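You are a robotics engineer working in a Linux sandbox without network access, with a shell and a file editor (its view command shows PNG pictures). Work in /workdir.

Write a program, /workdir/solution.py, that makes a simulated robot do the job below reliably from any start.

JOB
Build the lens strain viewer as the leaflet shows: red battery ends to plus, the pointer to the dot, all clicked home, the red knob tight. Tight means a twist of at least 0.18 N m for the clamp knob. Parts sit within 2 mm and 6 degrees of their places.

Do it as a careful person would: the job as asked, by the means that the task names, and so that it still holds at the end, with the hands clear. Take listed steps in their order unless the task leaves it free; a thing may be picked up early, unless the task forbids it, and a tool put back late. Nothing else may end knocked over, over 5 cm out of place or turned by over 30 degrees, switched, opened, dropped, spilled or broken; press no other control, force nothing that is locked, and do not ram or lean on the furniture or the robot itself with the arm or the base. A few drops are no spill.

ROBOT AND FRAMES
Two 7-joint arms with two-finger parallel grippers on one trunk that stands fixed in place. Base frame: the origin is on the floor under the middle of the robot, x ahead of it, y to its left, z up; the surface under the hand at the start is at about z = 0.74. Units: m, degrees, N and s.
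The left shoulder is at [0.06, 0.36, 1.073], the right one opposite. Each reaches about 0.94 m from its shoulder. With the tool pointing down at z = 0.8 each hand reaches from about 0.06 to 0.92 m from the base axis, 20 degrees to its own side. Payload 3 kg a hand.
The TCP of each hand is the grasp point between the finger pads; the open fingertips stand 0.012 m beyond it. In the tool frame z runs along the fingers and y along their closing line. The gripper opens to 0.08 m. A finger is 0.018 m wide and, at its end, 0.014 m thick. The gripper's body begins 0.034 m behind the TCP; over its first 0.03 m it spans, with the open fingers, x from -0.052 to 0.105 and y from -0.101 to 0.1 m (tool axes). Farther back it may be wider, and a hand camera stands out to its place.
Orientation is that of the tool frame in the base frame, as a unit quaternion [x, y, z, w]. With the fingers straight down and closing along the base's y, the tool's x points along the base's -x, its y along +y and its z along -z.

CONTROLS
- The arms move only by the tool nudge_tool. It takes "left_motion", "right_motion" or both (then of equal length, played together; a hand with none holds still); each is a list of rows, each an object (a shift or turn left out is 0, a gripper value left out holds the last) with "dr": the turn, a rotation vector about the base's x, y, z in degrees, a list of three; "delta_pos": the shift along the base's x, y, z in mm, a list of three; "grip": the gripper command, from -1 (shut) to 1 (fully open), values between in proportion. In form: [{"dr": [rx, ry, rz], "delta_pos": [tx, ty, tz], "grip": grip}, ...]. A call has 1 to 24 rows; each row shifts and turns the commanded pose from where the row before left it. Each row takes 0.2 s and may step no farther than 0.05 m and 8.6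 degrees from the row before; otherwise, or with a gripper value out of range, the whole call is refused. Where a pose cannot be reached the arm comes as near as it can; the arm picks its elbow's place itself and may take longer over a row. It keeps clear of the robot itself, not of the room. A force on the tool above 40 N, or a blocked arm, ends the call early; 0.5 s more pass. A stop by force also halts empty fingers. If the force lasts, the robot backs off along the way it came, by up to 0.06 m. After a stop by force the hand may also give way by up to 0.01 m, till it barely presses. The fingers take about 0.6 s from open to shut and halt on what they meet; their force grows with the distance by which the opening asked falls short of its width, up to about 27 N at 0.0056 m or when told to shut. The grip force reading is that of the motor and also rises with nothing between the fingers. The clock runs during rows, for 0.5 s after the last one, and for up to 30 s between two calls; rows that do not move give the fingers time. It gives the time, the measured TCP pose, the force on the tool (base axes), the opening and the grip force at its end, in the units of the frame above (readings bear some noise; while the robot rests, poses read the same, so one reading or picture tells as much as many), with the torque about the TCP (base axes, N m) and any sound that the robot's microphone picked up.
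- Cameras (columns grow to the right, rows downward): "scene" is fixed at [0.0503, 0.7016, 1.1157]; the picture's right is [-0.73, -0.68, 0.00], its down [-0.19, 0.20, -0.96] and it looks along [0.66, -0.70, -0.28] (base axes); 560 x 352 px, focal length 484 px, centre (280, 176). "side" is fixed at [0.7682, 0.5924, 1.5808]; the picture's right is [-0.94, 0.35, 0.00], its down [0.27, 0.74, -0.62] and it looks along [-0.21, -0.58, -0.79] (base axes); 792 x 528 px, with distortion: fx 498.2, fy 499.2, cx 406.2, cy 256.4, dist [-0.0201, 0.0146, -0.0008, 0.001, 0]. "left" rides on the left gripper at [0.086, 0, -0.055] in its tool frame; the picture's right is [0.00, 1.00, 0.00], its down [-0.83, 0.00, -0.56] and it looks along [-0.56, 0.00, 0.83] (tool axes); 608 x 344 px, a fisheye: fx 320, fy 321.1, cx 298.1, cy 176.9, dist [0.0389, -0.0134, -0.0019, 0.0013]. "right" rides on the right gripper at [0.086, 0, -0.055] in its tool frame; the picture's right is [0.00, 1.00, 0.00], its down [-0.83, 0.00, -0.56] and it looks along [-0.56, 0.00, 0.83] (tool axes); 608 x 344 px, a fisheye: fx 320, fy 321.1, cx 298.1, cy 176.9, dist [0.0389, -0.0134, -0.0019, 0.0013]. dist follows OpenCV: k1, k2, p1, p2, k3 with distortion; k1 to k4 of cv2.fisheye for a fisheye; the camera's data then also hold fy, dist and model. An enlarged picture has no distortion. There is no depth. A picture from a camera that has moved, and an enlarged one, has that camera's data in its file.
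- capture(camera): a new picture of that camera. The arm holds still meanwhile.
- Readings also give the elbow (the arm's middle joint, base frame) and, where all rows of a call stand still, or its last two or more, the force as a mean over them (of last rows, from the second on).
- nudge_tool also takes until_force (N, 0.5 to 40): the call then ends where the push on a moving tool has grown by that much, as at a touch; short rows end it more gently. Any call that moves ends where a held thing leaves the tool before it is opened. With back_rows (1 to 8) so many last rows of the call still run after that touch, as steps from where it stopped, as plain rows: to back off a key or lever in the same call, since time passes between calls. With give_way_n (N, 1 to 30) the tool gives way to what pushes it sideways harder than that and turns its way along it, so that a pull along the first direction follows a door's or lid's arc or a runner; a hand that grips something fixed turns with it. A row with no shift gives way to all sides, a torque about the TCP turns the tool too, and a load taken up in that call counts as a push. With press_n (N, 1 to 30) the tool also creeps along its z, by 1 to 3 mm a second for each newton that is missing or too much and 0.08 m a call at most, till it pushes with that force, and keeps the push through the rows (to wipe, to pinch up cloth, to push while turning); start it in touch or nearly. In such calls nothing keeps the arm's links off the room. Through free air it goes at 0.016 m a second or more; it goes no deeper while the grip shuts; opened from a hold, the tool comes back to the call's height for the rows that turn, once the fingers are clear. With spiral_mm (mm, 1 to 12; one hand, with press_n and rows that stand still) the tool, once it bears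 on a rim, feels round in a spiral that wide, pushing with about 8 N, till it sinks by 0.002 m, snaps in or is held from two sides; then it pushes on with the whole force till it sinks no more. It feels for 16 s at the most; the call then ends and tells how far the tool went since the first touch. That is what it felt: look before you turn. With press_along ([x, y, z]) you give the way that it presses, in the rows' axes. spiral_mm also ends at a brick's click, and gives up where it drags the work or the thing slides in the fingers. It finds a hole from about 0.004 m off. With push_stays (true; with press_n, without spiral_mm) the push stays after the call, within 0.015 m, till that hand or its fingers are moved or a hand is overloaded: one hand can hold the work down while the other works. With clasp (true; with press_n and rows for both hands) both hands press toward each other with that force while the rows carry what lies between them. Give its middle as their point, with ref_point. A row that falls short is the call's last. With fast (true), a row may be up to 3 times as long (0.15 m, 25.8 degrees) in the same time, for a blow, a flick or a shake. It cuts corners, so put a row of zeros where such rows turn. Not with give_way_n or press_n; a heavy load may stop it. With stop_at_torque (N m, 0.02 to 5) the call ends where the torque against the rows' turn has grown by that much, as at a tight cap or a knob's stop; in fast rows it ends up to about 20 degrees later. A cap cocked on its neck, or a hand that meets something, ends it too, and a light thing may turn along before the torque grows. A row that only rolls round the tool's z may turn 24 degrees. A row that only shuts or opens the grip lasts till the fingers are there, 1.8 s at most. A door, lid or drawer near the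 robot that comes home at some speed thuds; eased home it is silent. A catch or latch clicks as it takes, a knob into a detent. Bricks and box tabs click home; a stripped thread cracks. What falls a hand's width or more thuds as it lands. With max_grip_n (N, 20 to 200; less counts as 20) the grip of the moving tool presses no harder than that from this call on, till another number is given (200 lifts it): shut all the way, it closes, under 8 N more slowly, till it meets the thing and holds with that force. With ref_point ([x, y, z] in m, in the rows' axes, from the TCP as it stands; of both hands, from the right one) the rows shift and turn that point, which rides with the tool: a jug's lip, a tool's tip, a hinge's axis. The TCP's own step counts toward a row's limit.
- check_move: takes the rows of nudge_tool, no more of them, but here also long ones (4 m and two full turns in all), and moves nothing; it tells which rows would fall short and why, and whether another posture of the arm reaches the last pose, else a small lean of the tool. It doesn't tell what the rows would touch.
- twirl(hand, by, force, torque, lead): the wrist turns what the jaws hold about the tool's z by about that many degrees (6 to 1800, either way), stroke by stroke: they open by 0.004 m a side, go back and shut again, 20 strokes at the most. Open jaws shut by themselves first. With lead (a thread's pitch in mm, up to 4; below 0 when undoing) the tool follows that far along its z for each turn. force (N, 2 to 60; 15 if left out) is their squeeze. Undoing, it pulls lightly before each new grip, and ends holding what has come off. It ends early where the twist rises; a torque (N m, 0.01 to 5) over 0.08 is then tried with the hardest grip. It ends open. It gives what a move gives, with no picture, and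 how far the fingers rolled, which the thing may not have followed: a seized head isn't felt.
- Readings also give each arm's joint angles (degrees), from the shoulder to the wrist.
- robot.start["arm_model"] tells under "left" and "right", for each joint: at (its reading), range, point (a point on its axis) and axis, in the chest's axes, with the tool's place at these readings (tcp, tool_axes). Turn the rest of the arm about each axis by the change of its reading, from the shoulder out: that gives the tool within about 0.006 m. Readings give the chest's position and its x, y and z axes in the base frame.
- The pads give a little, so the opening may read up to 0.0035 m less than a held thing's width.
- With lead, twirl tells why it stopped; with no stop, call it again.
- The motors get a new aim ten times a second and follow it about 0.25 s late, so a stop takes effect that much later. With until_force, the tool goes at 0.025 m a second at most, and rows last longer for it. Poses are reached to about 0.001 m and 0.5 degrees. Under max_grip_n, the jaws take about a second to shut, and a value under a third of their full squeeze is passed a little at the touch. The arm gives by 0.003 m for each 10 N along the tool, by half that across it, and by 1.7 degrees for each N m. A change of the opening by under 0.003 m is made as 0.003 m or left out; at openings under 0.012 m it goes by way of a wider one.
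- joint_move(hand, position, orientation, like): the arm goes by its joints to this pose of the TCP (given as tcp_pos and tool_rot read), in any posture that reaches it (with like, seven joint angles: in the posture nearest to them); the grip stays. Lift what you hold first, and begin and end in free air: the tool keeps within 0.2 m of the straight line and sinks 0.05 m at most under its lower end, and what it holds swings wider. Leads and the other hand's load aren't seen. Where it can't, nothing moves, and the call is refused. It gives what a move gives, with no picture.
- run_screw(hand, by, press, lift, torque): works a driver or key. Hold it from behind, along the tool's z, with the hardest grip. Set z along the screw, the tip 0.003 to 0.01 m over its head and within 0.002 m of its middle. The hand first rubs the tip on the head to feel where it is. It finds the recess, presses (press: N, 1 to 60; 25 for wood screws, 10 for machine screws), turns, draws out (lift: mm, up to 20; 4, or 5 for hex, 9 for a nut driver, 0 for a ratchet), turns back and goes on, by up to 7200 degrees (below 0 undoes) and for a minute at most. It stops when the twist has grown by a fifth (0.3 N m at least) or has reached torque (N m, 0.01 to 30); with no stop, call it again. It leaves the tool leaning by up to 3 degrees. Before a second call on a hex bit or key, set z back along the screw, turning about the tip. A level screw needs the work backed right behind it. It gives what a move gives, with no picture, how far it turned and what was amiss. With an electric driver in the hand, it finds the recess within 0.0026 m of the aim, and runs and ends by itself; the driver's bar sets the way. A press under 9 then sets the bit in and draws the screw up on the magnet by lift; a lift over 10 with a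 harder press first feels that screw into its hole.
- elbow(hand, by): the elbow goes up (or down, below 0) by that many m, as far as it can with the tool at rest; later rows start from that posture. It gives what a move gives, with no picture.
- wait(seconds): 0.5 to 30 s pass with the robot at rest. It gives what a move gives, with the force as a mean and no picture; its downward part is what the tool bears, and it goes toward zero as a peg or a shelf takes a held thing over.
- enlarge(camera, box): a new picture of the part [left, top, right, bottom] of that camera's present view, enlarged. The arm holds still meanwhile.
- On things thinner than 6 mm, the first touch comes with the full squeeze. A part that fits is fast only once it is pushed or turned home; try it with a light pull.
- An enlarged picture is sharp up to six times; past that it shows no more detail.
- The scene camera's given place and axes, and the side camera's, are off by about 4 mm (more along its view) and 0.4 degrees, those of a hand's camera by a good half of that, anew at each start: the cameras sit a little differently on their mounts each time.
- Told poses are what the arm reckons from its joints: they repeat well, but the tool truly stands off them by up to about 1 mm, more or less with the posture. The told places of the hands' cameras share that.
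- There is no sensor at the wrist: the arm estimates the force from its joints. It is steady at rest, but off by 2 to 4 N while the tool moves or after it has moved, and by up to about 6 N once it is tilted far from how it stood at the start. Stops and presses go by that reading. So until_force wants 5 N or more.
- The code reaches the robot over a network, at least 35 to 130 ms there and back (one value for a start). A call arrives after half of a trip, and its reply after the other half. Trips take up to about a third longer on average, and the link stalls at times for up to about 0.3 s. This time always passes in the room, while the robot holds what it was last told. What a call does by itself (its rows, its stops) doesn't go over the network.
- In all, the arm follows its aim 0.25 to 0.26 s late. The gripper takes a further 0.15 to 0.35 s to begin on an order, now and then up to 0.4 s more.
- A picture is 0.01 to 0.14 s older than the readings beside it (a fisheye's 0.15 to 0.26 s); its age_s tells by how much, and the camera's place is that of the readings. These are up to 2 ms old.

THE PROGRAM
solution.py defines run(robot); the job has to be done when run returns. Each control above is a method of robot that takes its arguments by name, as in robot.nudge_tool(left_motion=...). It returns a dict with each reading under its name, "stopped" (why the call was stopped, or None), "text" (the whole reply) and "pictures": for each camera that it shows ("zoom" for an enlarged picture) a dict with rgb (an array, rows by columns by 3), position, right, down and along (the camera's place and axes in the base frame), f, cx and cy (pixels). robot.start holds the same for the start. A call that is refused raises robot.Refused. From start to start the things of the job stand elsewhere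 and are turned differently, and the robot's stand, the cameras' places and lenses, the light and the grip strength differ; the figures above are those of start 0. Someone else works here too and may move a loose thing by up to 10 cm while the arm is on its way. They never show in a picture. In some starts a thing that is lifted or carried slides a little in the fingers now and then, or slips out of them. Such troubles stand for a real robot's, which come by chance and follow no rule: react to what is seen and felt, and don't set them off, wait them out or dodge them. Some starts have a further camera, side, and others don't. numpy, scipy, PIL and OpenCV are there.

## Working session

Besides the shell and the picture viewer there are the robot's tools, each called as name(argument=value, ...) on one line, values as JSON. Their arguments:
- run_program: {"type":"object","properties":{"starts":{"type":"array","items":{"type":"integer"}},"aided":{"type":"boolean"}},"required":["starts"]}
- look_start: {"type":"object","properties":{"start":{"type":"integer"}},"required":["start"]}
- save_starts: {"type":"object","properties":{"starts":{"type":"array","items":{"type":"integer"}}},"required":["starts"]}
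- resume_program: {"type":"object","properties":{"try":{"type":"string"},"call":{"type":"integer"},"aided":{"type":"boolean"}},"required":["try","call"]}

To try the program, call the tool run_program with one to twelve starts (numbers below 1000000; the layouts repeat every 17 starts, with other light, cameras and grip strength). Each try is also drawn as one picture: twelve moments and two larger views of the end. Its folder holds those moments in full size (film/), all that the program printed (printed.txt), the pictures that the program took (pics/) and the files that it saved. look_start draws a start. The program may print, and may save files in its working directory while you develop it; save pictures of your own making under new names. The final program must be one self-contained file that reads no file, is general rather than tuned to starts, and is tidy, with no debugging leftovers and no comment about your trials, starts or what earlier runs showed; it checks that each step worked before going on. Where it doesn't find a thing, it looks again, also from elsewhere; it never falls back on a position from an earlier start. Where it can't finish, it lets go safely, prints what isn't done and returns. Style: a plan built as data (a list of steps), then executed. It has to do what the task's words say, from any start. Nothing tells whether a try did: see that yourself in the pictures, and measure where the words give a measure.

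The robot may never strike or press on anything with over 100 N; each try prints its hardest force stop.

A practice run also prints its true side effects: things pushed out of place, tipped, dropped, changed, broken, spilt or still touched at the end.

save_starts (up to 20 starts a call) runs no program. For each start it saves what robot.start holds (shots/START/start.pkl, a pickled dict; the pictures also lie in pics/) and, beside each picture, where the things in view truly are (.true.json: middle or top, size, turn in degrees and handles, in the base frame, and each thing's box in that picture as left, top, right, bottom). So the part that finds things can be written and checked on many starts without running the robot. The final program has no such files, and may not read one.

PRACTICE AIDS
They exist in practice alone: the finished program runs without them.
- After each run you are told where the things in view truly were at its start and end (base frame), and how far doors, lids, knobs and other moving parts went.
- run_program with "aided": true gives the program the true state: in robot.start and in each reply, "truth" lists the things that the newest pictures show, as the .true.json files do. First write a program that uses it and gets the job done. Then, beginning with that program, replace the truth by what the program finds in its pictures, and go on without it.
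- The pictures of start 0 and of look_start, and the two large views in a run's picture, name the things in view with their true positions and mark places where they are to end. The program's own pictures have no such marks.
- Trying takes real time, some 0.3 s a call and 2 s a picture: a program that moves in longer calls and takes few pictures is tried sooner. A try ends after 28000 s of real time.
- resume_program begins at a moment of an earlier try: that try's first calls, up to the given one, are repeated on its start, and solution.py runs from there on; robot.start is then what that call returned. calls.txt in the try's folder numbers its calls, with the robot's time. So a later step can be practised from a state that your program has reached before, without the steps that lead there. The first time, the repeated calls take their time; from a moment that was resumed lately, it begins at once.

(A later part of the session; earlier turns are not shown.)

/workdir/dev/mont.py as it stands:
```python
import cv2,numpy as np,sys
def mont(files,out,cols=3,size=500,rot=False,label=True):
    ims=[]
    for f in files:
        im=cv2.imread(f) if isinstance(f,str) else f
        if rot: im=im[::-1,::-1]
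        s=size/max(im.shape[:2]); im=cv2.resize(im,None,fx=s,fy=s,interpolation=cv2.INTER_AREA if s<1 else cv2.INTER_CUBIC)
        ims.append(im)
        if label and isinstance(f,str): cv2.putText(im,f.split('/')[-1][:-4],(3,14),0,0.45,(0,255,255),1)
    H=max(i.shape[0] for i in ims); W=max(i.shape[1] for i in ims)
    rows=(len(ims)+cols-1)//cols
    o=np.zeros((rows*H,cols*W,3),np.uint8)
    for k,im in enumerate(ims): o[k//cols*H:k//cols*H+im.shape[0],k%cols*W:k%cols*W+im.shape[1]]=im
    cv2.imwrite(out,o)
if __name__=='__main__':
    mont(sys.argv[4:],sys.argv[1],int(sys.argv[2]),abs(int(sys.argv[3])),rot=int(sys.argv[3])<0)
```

```bash
cd /workdir && cat src/f_find.py; grep -n -A8 -E "^(LAMP|PINS|POINTER)" src/b_models.py
```

```text
# ---------------------------------------------------------------- finding things in pictures

def grid(xs, ys, zs):
    return np.stack(np.meshgrid(xs, ys, zs, indexing="ij"), -1).reshape(-1, 3)


def outline(half_x, half_y, z, count=6):
    """Points on a level rectangle."""
    points = grid(np.linspace(-half_x, half_x, count), np.linspace(-half_y, half_y, count), [z])
    return points[(np.abs(points[:, :2]) > (half_x - 1, half_y - 1)).any(1)]


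def sweep(views, probes, around, spans, turned):
    """Gives level poses near `around`, with their scores, at which the probes agree with the views, the best first.

    A probe is a colour, a sign and the points where that colour is to show, or not to show.
    """
    def agreement(places, yaw):
        total = 0
        for colour, sign, points in probes:
            points = places[:, None] + apply(turn(Z, yaw), points)
            hits = sum(view.read((2 * view.colours()[colour] - 1) * view.colours()["seen"], points) for view in views)
            seen = sum(view.read(view.colours()["seen"], points) for view in views)
            total = total + sign * (hits / (seen + 0.2)).mean(1)
        return total / len(probes)

    def peaks(place, yaw, spans, turned, step, turn_step):
        places = place + grid(*(np.arange(-span, span + 1, step) for span in spans), [0])
        yaws = yaw + np.arange(-turned, turned + 0.1, turn_step)
        scores = np.array([agreement(places, each) for each in yaws])
        while scores.max() > -1:
            k, j = np.unravel_index(scores.argmax(), scores.shape)
            yield places[j], yaws[k], scores[k, j]
            scores[np.outer(np.abs(wrap(yaws - yaws[k])) < 13, np.linalg.norm(places - places[j], axis=1) < 45)] = -1

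    for place, yaw, _ in peaks(around[:3, 3], heading(around[:3, 0]), spans, turned, 10, 6):
        place, yaw, score = next(peaks(place, yaw, (9, 9), 6, 2, 1.5))
        yield shift(*place) @ turn(Z, yaw), score


def likeness(view, kind, bodies, site=None):
    """A map that is 1 on the part's colours, -1 on the ground, and 0 where known bodies leave the matter open."""
    maps = view.colours()
    own = np.max([maps[colour] for colour in kind.colours], 0)
    ground = np.max([maps[colour] for colour in {"table", "wood", "white"} - kind.colours], 0)
    blind = view.cover(bodies, kind.colours | {"any"})
    if site is not None:
        around = site + np.r_[outline(kind.shape.reach / 2, kind.shape.reach / 2, 0, 3), np.zeros((1, 3))]
        standing = [body for body in bodies if body[0] not in (LEFT_BOARD, RIGHT_BOARD)]
        blind |= view.cover([body for body in standing if not in_sight(around, view.eye, [body], -2).all()])
    seen = maps["seen"] * (1 - cv2.dilate(blind, np.ones((5, 5), np.uint8)))
    return (own - ground) * seen, seen


def sites(views, kind, bodies, area, height, count=4):
    """The places at a height over a polygon of the table where most of the part's colour lies."""
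    low, step = area.min(0) - 20, 3
    xs, ys = (np.arange(a, b, step) for a, b in zip(low, area.max(0) + 20))
    ground = grid(xs, ys, [TABLE_HEIGHT + height]).reshape(len(xs), len(ys), 3)
    own, seen = 0, 0
    for view in views:
        like, open_to_view = likeness(view, kind, bodies)
        own, seen = own + view.read(np.maximum(like, 0), ground), seen + view.read(open_to_view, ground)
    inside = cv2.fillConvexPoly(np.zeros(own.shape, np.uint8), ((area - low) / step)[:, ::-1].astype(np.int32), 1)
    own = (own / (seen + 0.5)) ** 2 * cv2.dilate(inside, np.ones((7, 7), np.uint8))
    spread = kind.shape.reach / 2 / step
    density = cv2.GaussianBlur(own, (0, 0), spread) - 0.7 * cv2.GaussianBlur(own, (0, 0), 2 * spread)
    peaks = (density == cv2.dilate(density, np.ones((7, 7), np.uint8))) & (density > 0.01)
    return ground[peaks][np.argsort(-density[peaks])[:count]]


class Window:
    """A view's likeness map round a site, redrawn on a plane that faces the camera, to try outlines on."""

    def __init__(self, view, kind, bodies, site, leeway):
        self.kind, self.eye, self.plane = kind, view.eye, frame(site, site - view.eye)
        self.pitch = kind.shape.reach / 22
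        self.half, self.slack = 30, int(np.ceil(1.5 * leeway / self.pitch))
        ticks = np.arange(-self.half - self.slack, self.half + self.slack + 1) * self.pitch
        points = apply(self.plane, grid(ticks, ticks, [0])).reshape(len(ticks), len(ticks), 3).swapaxes(0, 1)
        like, seen = likeness(view, kind, bodies, site)
        blur = max(0.4 * self.pitch * view.scale(site), 0.5)
        self.like = view.read(cv2.GaussianBlur(like, (0, 0), blur), points)
        self.weight = view.read(seen, points)[self.slack:-self.slack, self.slack:-self.slack].mean()

    def draw(self, canvas, points, value):
        p, eye = apply(inverse(self.plane), points), apply(inverse(self.plane), self.eye)
        pixels = p[:, :2] * eye[2] / (eye[2] - p[:, 2:]) / self.pitch + self.half
        cv2.fillConvexPoly(canvas, cv2.convexHull((pixels * 8).astype(np.int32)), value, cv2.LINE_8, 3)

    def scores(self, T, shifts):
        """How well the part's outline at the pose fits, for each shift of that pose."""
        body = np.zeros((2 * self.half + 1,) * 2, np.float32)
        for colour, piece in self.kind.shape.pieces:
            if colour:
                self.draw(body, apply(T, piece), 1)
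        body = cv2.blur(body, (2, 2), anchor=(0, 0)) * cv2.blur(body, (2, 2))
        template = 2 * body - cv2.dilate(body, np.ones((7, 7), np.uint8))
        for x, z, radius in self.kind.hollows:
            middle = apply(T, (x, 0, z))
            if ((self.eye - middle) @ T[:3, 2] > 0) == (z > 0):
                self.draw(template, apply(T, mark(disc(radius), x, 0, z)), 0)
        match = cv2.matchTemplate(self.like, template, cv2.TM_CCORR) / np.abs(template).sum()
        at = (shifts @ self.plane[:3, :2] / self.pitch + self.slack).astype(np.float32)
        return cv2.remap(match, at[None, :, 0], at[None, :, 1], cv2.INTER_LINEAR)[0]


def outlines_at(site, views, kind, bodies, leeway=14):
    """The poses near a site at which the part's outline fits the views, best first, with their scores."""
    windows = [Window(view, kind, bodies, site, leeway) for view in views if view.holds(view.project(site))]
    windows = sorted((w for w in windows if w.weight > 0.3), key=lambda w: -w.weight)[:4]
    if not windows:
        return []
    weight = max(sum(w.weight for w in windows), 1.2)

    def best(axes, shifts):
        T = shift(*site) @ axes @ shift(*-kind.shape.middle)
        lowest = min(apply(T, piece)[:, 2].min() for _, piece in kind.shape.pieces) + shifts[:, 2]
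        scores = sum(w.scores(T, shifts) for w in windows) / weight - 0.03 * np.maximum(TABLE_HEIGHT - 1 - lowest, 0)
        return scores.max(), axes, shifts[scores.argmax()]

    ticks = np.arange(-leeway, leeway + 1, 2.0)
    everywhere = grid(ticks, ticks, ticks)
    found = sorted((best(axes, everywhere) for axes in kind.poses), key=lambda f: -f[0])
    chosen = []
    for score, axes, by in found:
        alike = [angle(axes[:3, 2], other[:3, 2]) if kind.round else apart(axes, other)[1] for _, other, _ in chosen]
        if min(alike, default=180) > 30 and score > found[0][0] - 0.12 and len(chosen) < 4:
            chosen.append((score, axes, by))
    near, refined = grid(*[np.arange(-3, 3.1, 0.75)] * 3), []
    for _, axes, by in chosen:
        turns = grid((-6, 0, 6), (-6, 0, 6), [0] if kind.round else (-3, 0, 3))
        score, axes, by = max((best(axes @ twist(np.r_[0, 0, 0, v]), by + near) for v in turns), key=lambda f: f[0])
        refined.append((shift(*site + by) @ axes @ shift(*-kind.shape.middle), score))
    return sorted(refined, key=lambda f: -f[1])


def stripe(views, T, z, bodies):
    """The heading and contrast of the brightest radial stripe on a face of the dimmer knob; None if not in sight."""
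    middle, out = apply(T, (0, 0, z)), T[:3, 2] * (1 if z else -1)
    views = [view for view in views if angle(view.eye - middle, out) < 82 and view.holds(view.project(middle), 20)
             and in_sight(middle[None] + out, view.eye, bodies + view.hand)[0]]
    if not views:
        return None

    def light(view, points):
        return view.sample(view.project(apply(T, points))).mean(2)

    along, across, headings = np.arange(3, 9.5, 0.5), np.arange(-3, 3.05, 0.1), np.arange(0, 360, 2.0)
    spokes = np.stack([apply(turn(Z, a), grid(along, [0], [z])) for a in headings])
    shine = np.mean([light(view, spokes) for view in views], 0)
    shine = np.quantile(shine - np.median(shine, 0), 0.3, axis=1)
    found = headings[cv2.GaussianBlur(np.tile(shine, 3), (0, 0), 3).ravel()[180:360].argmax()]
    band = apply(turn(Z, found), grid(along, across, [z])).reshape(len(along), len(across), 3)
    slopes, strengths = [], []
    for view, side in product(views, (1, -1)):
        rise = side * np.gradient(light(view, band), axis=1)
        weights = np.maximum(rise - 0.6 * rise.max(1, keepdims=True), 1e-9)
        slopes.append(theilslopes(weights @ across / weights.sum(1), along)[0])
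        strengths.append(rise.max(1).min() ** 2 + 1e-9)
    return found + np.degrees(np.arctan(np.average(slopes, weights=strengths))), shine.max()


def pins(views, T, bodies):
    """The heading of the lamp's pins, or None. They are measured against its body in each view on its own."""
    places = [fit(LAMP, T, [view], (1.2, 0.6, 0.4), (1, 1, 1, 0.1, 0.1, 0.1), others=bodies).T for view in views]
    matches = [fit(PINS, turn(Z, a), views, (1.2, 0.6, 0.4), (0.05, 0.05, 0.3, 0.1, 0.1, 10),
                   others=[(LAMP, T), *bodies], riding=places) for a in range(0, 180, 15)]
    best = max(matches, key=lambda match: match.surplus)
    return heading(best.T[:3, 0]) if best.surplus > 8 else None


def keyed(views, kind, T, bodies):
    """The pose turned about its z so that the pointer or the pins lie as the views show; None if they don't show."""
    spin = 0
    if kind.shape is DIMMER:
        found = stripe(views, T, 16.2, bodies)
        spin = found[0] if found and found[1] > 0.1 else None
    elif kind.shape is LAMP:
        spin = pins(views, T, bodies)
    return None if spin is None else T @ turn(Z, spin)


def paintwork(views, kind, T, bodies):
    """From -1 to 1, how well a part of two colours shows them where the pose has them."""
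    votes = [0.0]
    for solid in kind.shape.solids[:2] if len(kind.colours) > 1 else ():
        other, = kind.colours - {solid.colour}
        points = apply(T, solid.surface(2))
        for view in views:
            shown = points[in_sight(points, view.eye, [(kind.shape, T), *bodies, *view.hand], -0.1)]
            if len(shown) > 8:
                votes.append(view.read(view.colours()[solid.colour] - 3 * view.colours()[other], shown[None]).mean())
    return np.clip(np.mean(votes), -1, 1)


def right_way_up(views, kind, T, bodies):
    """From -1 to 1, how well the stripe, the pins or the colours agree with the end that the pose has on top."""
    if kind.shape is DIMMER:
        faces = [(sign, stripe(views, T, z, bodies)) for sign, z in ((1, 16), (-1, 0))]
        return np.clip(sum(sign * (2 * ramp(face[1], 0.08, 0.2) - 1) for sign, face in faces if face), -1, 1)
    near = [view for view in views if np.linalg.norm(view.eye - T[:3, 3]) < 220]
    pinned = kind.shape is LAMP and len(near) > 0 and pins(near, T, bodies) is not None
    return 0.7 * paintwork(views, kind, T, bodies) + 0.3 if pinned else paintwork(views, kind, T, bodies)


def likeliest(views, kind, starts, bodies, leeway, axes=None):
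    """The best fit from several starts close to each other, of which the first is the expected one."""
    matches = [fit(kind.shape, T, views, (2.5, 1.5, 0.8, 0.4), leeway, axes, bodies) for T in starts]
    return max(matches, key=lambda m: m.share + m.surplus / 1000 + 0.4 * paintwork(views, kind, m.T, bodies)
               + 0.12 * (m is matches[0]))


def settle(views, kind, starts, bodies, widths=(4, 2.5, 1.5, 0.8, 0.5)):
    """Fits the part from each start, and from the best fits turned over, which look much the same; gives the best."""
    def fitted(T):
        match = fit(kind.shape, T, views, widths, (6, 6, 6, 12, 12, 12), others=bodies)
        sunk = apply(match.T, kind.shape.points)[:, 2].min() < TABLE_HEIGHT - 7
        return Match(match.T, 0.0, -abs(match.surplus) - 100) if sunk else match

    waist = kind.shape.middle[2] if kind.round else kind.shape.solids[0].profile[:, 1].mean()
    over = shift(z=2 * waist) @ turn(X, 180)
    matches = sorted(map(fitted, starts), key=lambda m: -m.surplus)[:2]
    turned = [fitted(match.T @ over) for match in matches]
    matches += [*turned, fitted(max(turned, key=lambda m: m.surplus).T @ over)]
    most = max(abs(match.surplus) for match in matches) + 1e-6
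    return max(matches, key=lambda m: m.surplus / most + 0.4 * right_way_up(views, kind, m.T, bodies))


LIKELY, SURE = 0.95, 1.45


def seek(views, kind, bodies, places):
    """The best fit of the part at any of the places, with its rating by outline and edges, from 0 to 2."""
    middle, rated = kind.shape.middle, [(0, None)]
    for site in places:
        outlines = outlines_at(site, views, kind, bodies)
        if not outlines or outlines[0][1] < 0.25:
            continue
        there = shift(*apply(outlines[0][0], middle))
        tilts = [turn(Z, yaw) @ turn(Y, tilt) for tilt in (24, 50, 90) for yaw in range(0, 360, 60)]
        usual = [there @ turn(Y, kind.rests[0]) @ shift(*-middle)] * kind.round
        match = settle(views, kind, [T for T, _ in outlines] + usual, bodies)
        if kind.round and match.share < 0.75 and outlines[0][1] > 0.5:
            match = settle(views, kind, [match.T] + [there @ tilt @ shift(*-middle) for tilt in tilts], bodies)
        if match.share > 0.45:
            rated.append((outlines[0][1] + match.share, match))
        if rated[-1][0] > SURE:
            break
    return max(rated, key=lambda r: r[0])


BOARD_PROBES = [("wood", 1, outline(116, 116, 0, 8)), ("wood", -1, outline(137, 137, -12, 8))]
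LEAFLET_PROBES = [("grey", 1, apply(turn(Y, 27), grid([0], np.linspace(-200, 200, 11), (8, 40)))),
                  ("table", 1, grid([-12], np.linspace(-200, 200, 11), [0])),
                  ("grey", 1, apply(turn(Y, 27), grid([0], (-203, 203), (8, 25, 45)))),
                  ("table", 1, grid((-5, 5), (-222, 222), [0]))]


def find_housing(views, riders):
    """The housing's pose, or None. The riders are the bodies built onto it, in its frame."""
    rim = outline(61, 80, 0)
    probes = [("white", 1, rim[clearance(rim + 3 * Z, riders) > 3]), ("white", -1, outline(86, 107, -22))]
    probes += [("dark", 1, apply(at, outline(53, 22, 6))) for shape, at in riders if shape is COVER]
    best = Match(None, 0.6, 0)
    for T, score in islice(sweep(views, probes, shift(600, 0, TABLE_HEIGHT + 38), (260, 260), 180), 8):
        if score < 0.3 or best.share > 0.82:
            break
        match = fit_about(HOUSING, T, views, 6, 0.85, (8, 5, 3, 1.5), (9, 9, 4, 1, 1, 5),
                          others=[(shape, T @ at) for shape, at in riders])
        best = max(best, match, key=lambda m: m.share)
    return None if best.T is None else shift(*best.T[:2, 3], TABLE_HEIGHT + 38) @ turn(Z, heading(best.T[:3, 0]))


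def find_board(views, shape, around):
    T, score = next(sweep(views, BOARD_PROBES, around, (130, 130), 42))
    return fit_about(shape, T, views, 4, 0.66, (3, 1.5, 0.8), (9, 9, 0.1, 0.01, 0.01, 5)).T if score > 0.4 else None


def find_leaflet(views, around):
    T, score = next(sweep(views, LEAFLET_PROBES, around, (120, 220), 36))
    return T if score > 0.3 else None


def table_outline(views):
    """The convex outline of as much of the green table as the views show."""
    corners = []
    for view in views:
        green = cv2.erode(np.uint8(view.colours()["table"] * view.colours()["seen"] > 0.7), np.ones((9, 9), np.uint8))
        patches, _ = cv2.findContours(green, cv2.RETR_EXTERNAL, cv2.CHAIN_APPROX_SIMPLE)
        corners += [view.on_level(p[:, 0], TABLE_HEIGHT)[:, :2] for p in patches if cv2.contourArea(p) > 8000]
    return cv2.convexHull(np.concatenate(corners).astype(np.float32))[:, 0]
57:LAMP = Shape([lathe("green", (0, 0), (12.5, 0), (13, 0.5), (13, 11.9), (11.7, 13.2), (0, 13.2)),
58-              lathe("yellow", (0, 13.2), (7, 13.2), (6.2, 14.5), (0, 14.5), lines=(1,))], step=1)
59:PINS = Shape([lathe(None, (0, -7.8), (0.6, -7.8), (1.4, -6.3), (1.4, 0), (0, 0), at=shift(y=y)) for y in (-6, 6)],
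60-             step=0.6)
61-CUP = Shape([lathe("white", (0, 24), (19.7, 24), (19.7, 1.2), (20.9, 0), (23, 0), (23, 26.6), (21.6, 28), (0, 28))],
62-            step=1.3)
63-TEAL = Shape([lathe("teal", (0, 7.5), (18, 7.5), (19, 9), (23.6, 9), (23.6, 1), (24.6, 0), (27.5, 0), (27.5, 12.5),
64-                    (18.8, 12.5), (18.8, 10.8), (0, 10.8), lines=(2, 9)), pane(18.8, 9, 10.8)], step=1.5)
65-COLUMN = Shape([block(6, 6, 0, 15.7, colour="white"), block(8, 8, 15.7, 90.6, colour="white"),
66-                block(12, 12, 90.6, 96.2, colour="white"), block(5, 5, 96.2, 119, colour="white"),
67-                lathe(None, (0, 119), (2.85, 119), (2.85, 134), (1.9, 135), (0, 135))], step=1.5)
```

```bash
cd /workdir && R=runs/059_start244/pics; S=runs/057_start233/pics; python dev/mont.py /tmp/m.png 4 330 $R/330_zoom.png $R/336_zoom.png $R/340_zoom.png $R/412_zoom.png $R/423_zoom.png $R/427_zoom.png $R/433_zoom.png $R/495_zoom.png $S/303_zoom.png $S/308_zoom.png $S/314_zoom.png $S/327_zoom.png $S/341_zoom.png $S/362_zoom.png $S/389_zoom.png $S/406_zoom.png; cat src/d_vision.py; cat dev/lib.py dev/ti.py
```

```text
# ---------------------------------------------------------------- pictures

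class View:
    """An enlarged picture, which has no distortion, with the pose of its camera."""

    def __init__(self, picture):
        u, _, vt = np.linalg.svd(np.c_[picture["right"], picture["down"], picture["along"]])
        self.T = pose(np.array(picture["position"]) * 1000, u @ vt)
        self.rgb = np.asarray(picture["rgb"])
        self.f, self.centre = picture["f"], np.array([picture["cx"], picture["cy"]]) - 0.5
        self.blurred, self.maps = {}, None
        self.tool, self.hand, self.cast = None, [], None

    @property
    def eye(self):
        return self.T[:3, 3]

    def project(self, points):
        p = (np.asarray(points, float) - self.eye) @ self.T[:3, :3]
        return self.centre + self.f * p[..., :2] / np.maximum(p[..., 2:], 1.0)

    def rays(self, pixels):
        p = (np.asarray(pixels, float) - self.centre) / self.f
        return unit(np.concatenate([p, np.ones_like(p[..., :1])], -1) @ self.T[:3, :3].T)

    def on_level(self, pixels, z):
        ray = self.rays(pixels)
        return self.eye + ray * (z - self.eye[2]) / np.minimum(ray[..., 2:], -0.05)

    def scale(self, points):
        """Pixels per mm at these points."""
        return self.f / np.maximum((np.asarray(points, float) - self.eye) @ self.T[:3, 2], 1.0)

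    def holds(self, pixels, margin=3):
        return ((pixels > margin) & (pixels < np.array(self.rgb.shape[1::-1]) - 1 - margin)).all(-1)

    def sample(self, pixels, blur=1.0):
        """Log colours at a two-dimensional array of pixels."""
        level = max(0, int(round(2 * np.log2(blur / 0.7))))
        if level not in self.blurred:
            smooth = cv2.GaussianBlur(self.rgb.astype(np.float32), (0, 0), 0.7 * 2 ** (level / 2))
            self.blurred[level] = np.log(smooth + 25)
        pixels = pixels.astype(np.float32)
        return cv2.remap(self.blurred[level], pixels[..., 0], pixels[..., 1], cv2.INTER_LINEAR,
                         borderMode=cv2.BORDER_REPLICATE)

    def colours(self):
        if self.maps is None:
            self.maps = colour_maps(self.rgb, self.cast)
            hidden = cv2.dilate(self.cover(self.hand), np.ones((21, 21), np.uint8))
            self.maps["seen"] = 1 - hidden.astype(np.float32)
        return self.maps

    def cover(self, bodies, colours=None):
        """The pixels on which the bodies, or their pieces of these colours, fall."""
        mask = np.zeros(self.rgb.shape[:2], np.uint8)
        for shape, T in bodies:
            for colour, piece in shape.pieces:
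                points = apply(T, piece)
                points = points[(points - self.eye) @ self.T[:3, 2] > 10]
                if len(points) and (colours is None or colour in colours):
                    cv2.fillConvexPoly(mask, cv2.convexHull(self.project(points).round().astype(np.int32)), 1)
        return mask

    def read(self, picture, points):
        """A map's values where a two-dimensional array of points falls; 0 outside the picture."""
        pixels = self.project(points).astype(np.float32)
        return cv2.remap(picture, pixels[..., 0], pixels[..., 1], cv2.INTER_LINEAR)


def ramp(value, none, full):
    return np.clip((value - none) / (full - none), 0, 1)


def tints(rgb):
    """Red over green, blue over green and brightness, as logarithms."""
    r, g, b = cv2.split(np.log(cv2.GaussianBlur(rgb.astype(np.float32), (0, 0), 1) + 4))
    return r - g, b - g, (r + g + b) / 3


def table_tint(rgb):
    """How a camera renders the green table, from a picture that shows much of it."""
    tint = np.stack(tints(rgb)[:2], -1).reshape(-1, 2)
    tint = tint[(tint[:, 0] < 0.07) & (tint[:, 1] < 0.02) & (tint.sum(1) < -0.08)]
    for reach in (0.15, 0.06, 0.03):
        tint = tint[np.linalg.norm(tint - np.median(tint, 0), axis=1) < reach]
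    return np.median(tint, 0)


def colour_maps(rgb, cast):
    """For each colour of the job, how well each pixel agrees with it, from 0 to 1."""
    red, blue, light = tints(rgb)
    red, blue = red - cast[0], blue - cast[1]
    glare = ramp(light, 5.35, 5.45)
    table = ramp(np.hypot(red - 0.01, blue + 0.01), 0.11, 0.06) * (1 - glare)
    wood = ramp(red - blue, 0.26, 0.36) * ramp(np.abs(red + 0.7 * blue - 0.13), 0.2, 0.12) * ramp(blue, -0.65, -0.5)
    sums = [cv2.GaussianBlur(cv2.resize(m, None, fx=0.125, fy=0.125, interpolation=cv2.INTER_AREA), (0, 0), 9)
            for m in (table * light + wood * (light - 0.25), table + wood)]
    ground = (sums[0] + 0.05 * (sums[0].sum() + 5) / (sums[1].sum() + 1)) / (sums[1] + 0.05)
    light = light - cv2.resize(ground, light.shape[::-1])
    grey = ramp(red, -0.12, -0.04) * ramp(blue, 0.36, 0.26) * ramp(red + blue, 0, 0.08)
    grey = (1 - table) * ramp(red - blue, 0.36, 0.26) * np.maximum(grey, glare)
    black = ramp(light + 0.3 * table, -0.35, -0.65) * ramp(np.hypot(red - 0.2, blue + 0.05), 0.42, 0.32)
    pale = np.maximum(ramp(light - 2.5 * (blue - red + 0.1), -0.15, 0.1), glare)
    return {"table": table * (1 - black), "wood": wood * ramp(light, -0.5, -0.2), "grey": grey,
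            "white": grey * pale, "dark": np.maximum(black, grey * (1 - pale)),
            "blue": ramp(blue, 0.25, 0.4) * ramp(blue - red, 0.2, 0.4),
            "red": ramp(red, 0.5, 0.7) * ramp(red + blue, 0.1, 0.35),
            "yellow": ramp(red + blue, -0.12, -0.25) * ramp(red, -0.02, 0.08) * ramp(blue, -0.25, -0.35),
            "green": ramp(red + blue, -0.15, -0.3) * ramp(red, 0.08, -0.02) * ramp(blue - 0.15 * red, -0.1, -0.18),
            "teal": ramp(red, -0.1, -0.25) * ramp(blue - 0.15 * red, -0.18, -0.1) * ramp(blue + 0.2 * red, 0.3, 0.2)}


def visible_edges(view, shape, T, others=()):
    """The points and directions, in the shape's frame, of the edges that the view should show."""
    points, ways = shape.edges(apply(inverse(T), view.eye))
    world = apply(T, points)
    keep = view.holds(view.project(world))
    keep[keep] = in_sight(world[keep], view.eye, [(shape, T), *others])
    if view.hand:
        keep[keep] = in_sight(world[keep], view.eye, view.hand, 0.5)
    return points[keep], ways[keep]


def match_edges(view, T, points, ways, width):
    """Seeks each edge point within `width` mm across its edge.

    Gives the pixels found, the unit directions across the edges and a weight for each, 0 where none shows.
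    """
    if len(points) == 0:
        return np.zeros((0, 2)), np.zeros((0, 2)), np.zeros(0)
    world = apply(T, points)
    pixels, scale = view.project(world), view.scale(world)
    along = unit(view.project(apply(T, points + 0.1 * ways)) - pixels)
    across = along[:, ::-1] * (1, -1)
    pitch = max(0.5, width * np.median(scale) / 10)
    count = int(np.ceil(max(width * np.median(scale), 1.5) / pitch)) + 2
    offsets = np.arange(-count, count + 1) * pitch
    line = pixels[:, None] + offsets[:, None] * across[:, None]
    spread = np.maximum(0.3 * scale, 1)[:, None, None] * along[:, None]
    colours = sum(view.sample(line + k * spread, 0.7 * pitch) for k in (-1, 0, 1)) / 3
    slope = np.linalg.norm(colours[:, 2:] - colours[:, :-2], axis=2) / (2 * pitch) * max(1.5, pitch)
    before, middle, after = slope[:, :-2], slope[:, 1:-1], slope[:, 2:]
    peaks = np.where((middle >= before) & (middle > after), middle, 0)
    best = (np.sqrt(peaks) * np.exp(-0.5 * (offsets[2:-2] / offsets[-3]) ** 2)).argmax(1)
    a, b, c, strength = (m[np.arange(len(best)), best] for m in (before, middle, after, peaks))
    offset = offsets[2:-2][best] + pitch * np.clip(0.5 * (a - c) / np.minimum(a - 2 * b + c, -1e-6), -0.5, 0.5)
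    return pixels + offset[:, None] * across, across, np.clip((strength - 0.02) / 0.06, 0, 1)


Match = namedtuple("Match", "T share surplus")  # the share of the expected edges found; their length less the missing


def fit(shape, start, views, widths=(3, 1.5, 0.8, 0.4), leeway=(20, 20, 20, 30, 30, 30), axes=None, others=(),
        riding=None):
    """Moves a shape from `start` onto its edges in the views.

    `leeway` tells how far the pose may be off, along and about `axes` (else the base's). With `riding`,
    one pose for each view, the shape's pose is meant relative to these.
    """
    axes = np.eye(3) if axes is None else axes[:3, :3]
    riding = riding or [np.eye(4)] * len(views)
    stiffness = 1 / np.array(leeway, float) ** 2
    state, share = np.zeros(6), 0.0

    def placed(v):
        return pose(start[:3, 3] + axes @ v[:3], twist(np.r_[0, 0, 0, axes @ v[3:]])[:3, :3] @ start[:3, :3])

    grain = np.median([1 / view.scale(apply(base @ start, shape.middle)) for view, base in zip(views, riding)])
    for width in np.maximum(widths, 2.5 * grain):
        T = placed(state)
        edges = [visible_edges(view, shape, base @ T, others) for view, base in zip(views, riding)]
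        if sum(len(points) for points, _ in edges) < 12:
            return Match(T, 0.0, 0.0)
        for _ in range(2):
            T = placed(state)
            found = [match_edges(view, base @ T, *e, width) for view, base, e in zip(views, riding, edges)]
            weight = np.concatenate([f[2] for f in found])

            def misses(v):
                parts = []
                for view, base, (points, _), (pixels, across, _) in zip(views, riding, edges, found):
                    world = apply(base @ placed(v), points)
                    parts.append(((view.project(world) - pixels) * across).sum(1) / view.scale(world))
                return np.concatenate(parts)

            miss = misses(state)
            slopes = np.stack([(misses(state + 0.01 * e) - miss) / 0.01 for e in np.eye(6)], 1)
            step = np.zeros(6)
            for spread in (0.6, 0.4, 0.25, 0.25):
                w = weight / (1 + ((miss + slopes @ step) / (spread * width)) ** 2) ** 2 / max(width, 0.7) ** 2
                step = -np.linalg.solve(slopes.T @ (slopes * w[:, None]) + np.diag(stiffness),
                                        slopes.T @ (w * miss) + stiffness * state)
            state = state + step
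            share = np.mean(np.minimum(2 * weight, 1) * (np.abs(miss + slopes @ step) < max(0.45, 0.35 * width)))
    return Match(placed(state), share, (2 * share - 1) * len(miss) * shape.step)


def fit_about(shape, start, views, reach, enough, *settings, **more):
    """Fits a shape whose parallel edges invite a false match: from starts all round, till the share is enough."""
    matches = []
    for x, y in sorted(product((0, -reach, reach), repeat=2), key=np.linalg.norm):
        matches.append(fit(shape, shift(x, y) @ start, views, *settings, **more))
        if matches[-1].share > enough:
            break
    return max(matches, key=lambda match: match.share)
import glob,pickle,sys
sys.path.insert(0,'/workdir/dev')
from mont import mont
from tools import ortho
for _f in sorted(glob.glob('/workdir/src/[a-y]_*.py')):
    exec(compile(open(_f).read(),_f,'exec'))
np.set_printoptions(precision=2,suppress=True,linewidth=200)
def overlay(view,items,zoom=1,others=(),gain=1.3):
    im=(255*(view.rgb[:,:,::-1]/255.)**(1/gain)).astype(np.uint8)
    im=cv2.resize(im,None,fx=zoom,fy=zoom,interpolation=cv2.INTER_CUBIC)
    for shape,T in items:
        p,w=visible_edges(view,shape,T,others)
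        for u in (view.project(apply(T,p))+0.5)*zoom-0.5: cv2.circle(im,tuple(np.round(u*16).astype(int)),12,(255,0,255),-1,cv2.LINE_AA,4)
    return im
def rect(view,T,ur,vr,res,grid=10,gain=1.3):
    pic=dict(rgb=view.rgb,position=view.eye/1000,right=view.T[:3,0],down=view.T[:3,1],along=view.T[:3,2],f=view.f,cx=view.centre[0]+.5,cy=view.centre[1]+.5)
    return ortho(pic,T[:3,3]/1000,T[:3,0],T[:3,1],np.array(ur)/1000,np.array(vr)/1000,res/1000,grid/1000,gain)
def load(run):
    run=glob.glob('/workdir/runs/%s*'%run)[0] if not run.startswith('/') else run
    E=[]
    with open(run+'/log.pkl','rb') as f:
        while True:
            try: E.append(pickle.load(f))
            except EOFError: break
    pics=sorted(glob.glob(run+'/pics/*_zoom.png'),key=lambda p:int(p.split('/')[-1].split('_')[0]))[-len(E):]
    V=[]
    for i,(e,p) in enumerate(zip(E,pics)):
        v=View.__new__(View); v.__dict__.update(e); v.rgb=np.ascontiguousarray(cv2.imread(p)[:,:,::-1]); v.blurred={}; v.maps=None; v.hand=fingers(v.tool,v.gap); v.file=p; v.index=i
        V.append(v)
    for v in V:
        if getattr(v,'cast',None) is None: v.cast=table_tint([u for u in V if u.side==v.side][0].rgb)
    return V

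import json
def truths(s):
    """all things of layout s (start positions), name -> list of dicts"""
    out={}
    def add(t):
        L=out.setdefault(t['name'],[])
        if all(np.linalg.norm(np.subtract(t['centre'],u['centre']))>0.005 for u in L): L.append(t)
    for f in glob.glob(f'/workdir/shots/{s%17}/pics/*.true.json'):
        j=json.load(open(f))
        for t in (j if isinstance(j,list) else j['things']): add(t)
    return out
def tpose(t,shape):
    """pose from a truth entry, for upright things"""
    c=np.array(t['centre'])*1000; n=t['name']
    if shape is BATTERY: return frame(c,turn(Z,t['yaw'])[:3,0],Z)
    if shape is HOUSING: return shift(c[0],c[1],778)
    if 'board' in n: return shift(c[0],c[1],752)@turn(Z,t['yaw']+90)
    if 'leaflet' in n: return shift(c[0],c[1],740)@turn(Z,t['yaw']+90)@shift(-96.5)
    return shift(*c)@turn(Z,t['yaw'])@shift(*-shape.middle)@shift(z=3.9*(shape is LAMP))
SH={'battery':BATTERY,'battery cover':COVER,'dimmer knob':DIMMER,'lamp module':LAMP,'diffuser cup':CUP,'teal filter ring':TEAL,'square column':COLUMN,'filter arm':ARM,'clamp knob':CLAMP,'yellow filter ring':YELLOW,'eyepiece':EYEPIECE,
'viewer housing':HOUSING,'left strain viewer parts board':LEFT_BOARD,'right strain viewer parts board':RIGHT_BOARD,'strain viewer leaflet':LEAFLET}
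def edgepic(v,shape,T,others=(),size=500,width=.5):
    im=(255*(v.rgb[:,:,::-1]/255.)**(1/1.4)).astype(np.uint8); p,w=visible_edges(v,shape,T,others); px,ac,wt=match_edges(v,T,p,w,max(width,.8)); u=v.project(apply(T,p))
    miss=((u-px)*ac).sum(1)/v.scale(apply(T,p))
    for a,m,k in zip(u,miss,wt): cv2.circle(im,tuple(np.round(a*16).astype(int)),24,(255,0,0) if k<.3 else (0,255,0) if abs(m)<.25 else (0,0,255),-1,cv2.LINE_AA,4)
    return cv2.resize(im,(size,size),interpolation=cv2.INTER_AREA)
def sheet(ims,cols,name='a'):
    ims=ims+[ims[0]*0]*(-len(ims)%cols); cv2.imwrite('/workdir/pics/%s.png'%name,np.vstack([np.hstack(ims[i:i+cols]) for i in range(0,len(ims),cols)]))
SHP={'housing':HOUSING,'left board':LEFT_BOARD,'right board':RIGHT_BOARD,'leaflet':LEAFLET}
def offline(run,part,things=None):
    """a Builder without a robot, from a saved state"""
    st=pickle.load(open(glob.glob('/workdir/runs/%s*/state_%s.pkl'%(run,part.replace(' ','_')))[0],'rb'))
    class R: start=st['start']
    b=Builder(R); b.room.things={n:(SHP.get(n) or kind_of(n).shape,T) for n,T in (things or st['things']).items()}; b.room.area=st['area']; b.room.built=list(st['built'])
    return b
STEP={s.part:s for s in PLAN}
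def put(b,v,load=None):
    """puts the offline builder's arm where it was at a view"""
    arm=b.arms[v.side=='right']; r=b.link.reading=dict(b.link.reading); arm.aim=v.tool
    r[v.side+'_joint angles']=v.joints; r[v.side+'_finger_gap']=v.gap/1000; r[v.side+'_tcp_pos']=v.tool[:3,3]/1000; r[v.side+'_tool_rot']=Rotation.from_matrix(v.tool[:3,:3]).as_quat()
    return arm
def plain(run,numbers,arm,gap=0):
    """views of a run without hooks"""
    V=[]
    for n in numbers:
        f=glob.glob('/workdir/runs/%s*/pics/%03d_zoom.png'%(run,n))[0]; j=json.load(open(f[:-3]+'json')); j['rgb']=np.ascontiguousarray(cv2.imread(f)[:,:,::-1])
        v=View(j); v.tool=v.T@inverse(LENS); v.T=v.T@arm.mount; v.hand,v.cast,v.index=fingers(v.tool,gap),arm.cast,n; V.append(v)
    return V
def restore(b,run,part):
    st=pickle.load(open(glob.glob('/workdir/runs/%s*/state_%s.pkl'%(run,part.replace(' ','_')))[0],'rb'))
    for a in b.arms: a.mount,a.cast,_=st['arms'][a.side]
"""replays logged close inspections: python ti.py PART RUNGLOB..."""
from lib import *
import re,time
NM={'battery':'battery','cover':'battery cover','dimmer knob':'dimmer knob','lamp':'lamp module','diffuser cup':'diffuser cup','teal ring':'teal filter ring','column':'square column','filter arm':'filter arm','clamp knob':'clamp knob','yellow ring':'yellow filter ring','eyepiece':'eyepiece'}
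name=sys.argv[1]
for g in sys.argv[2:]:
  for d in sorted(glob.glob('/workdir/runs/'+g+'*')):
    L=re.findall(r'inspect %s #([\d,]+)'%name,open(d+'/log.txt').read())
    if not L: continue
    V=load(d)
    for l in L:
        vs=[V[int(k)] for k in l.split(',')][:2]; kind=kind_of(name)
        bodies=[(SHP.get(m) or kind_of(m).shape,P) for m,P in vs[0].things.items() if m!=name]; T=vs[0].things[name]
        t0=time.time(); m=settle(vs,kind,[T],bodies)
        if m.share<.8: m=max(m,seek(vs,kind,bodies,[apply(T,kind.shape.middle)])[1] or m,key=lambda m:m.surplus)
        c=apply(m.T,kind.shape.middle-[0,0,3.9*(kind.shape is LAMP)]); tr=[t for t in vs[-1].truth if t['name']==NM[kind.name]]
        t=min(tr,key=lambda t:np.linalg.norm(np.array(t['centre'])*1000-c)) if tr else None
        print(d[-11:],l,'%.2f paint %.2f %.0fs'%(m.share,paintwork(vs,kind,m.T,bodies),time.time()-t0),t and ((c-np.array(t['centre'])*1000).round(1),round(angle(m.T[:3,2],Z)),t['tilt']))
```

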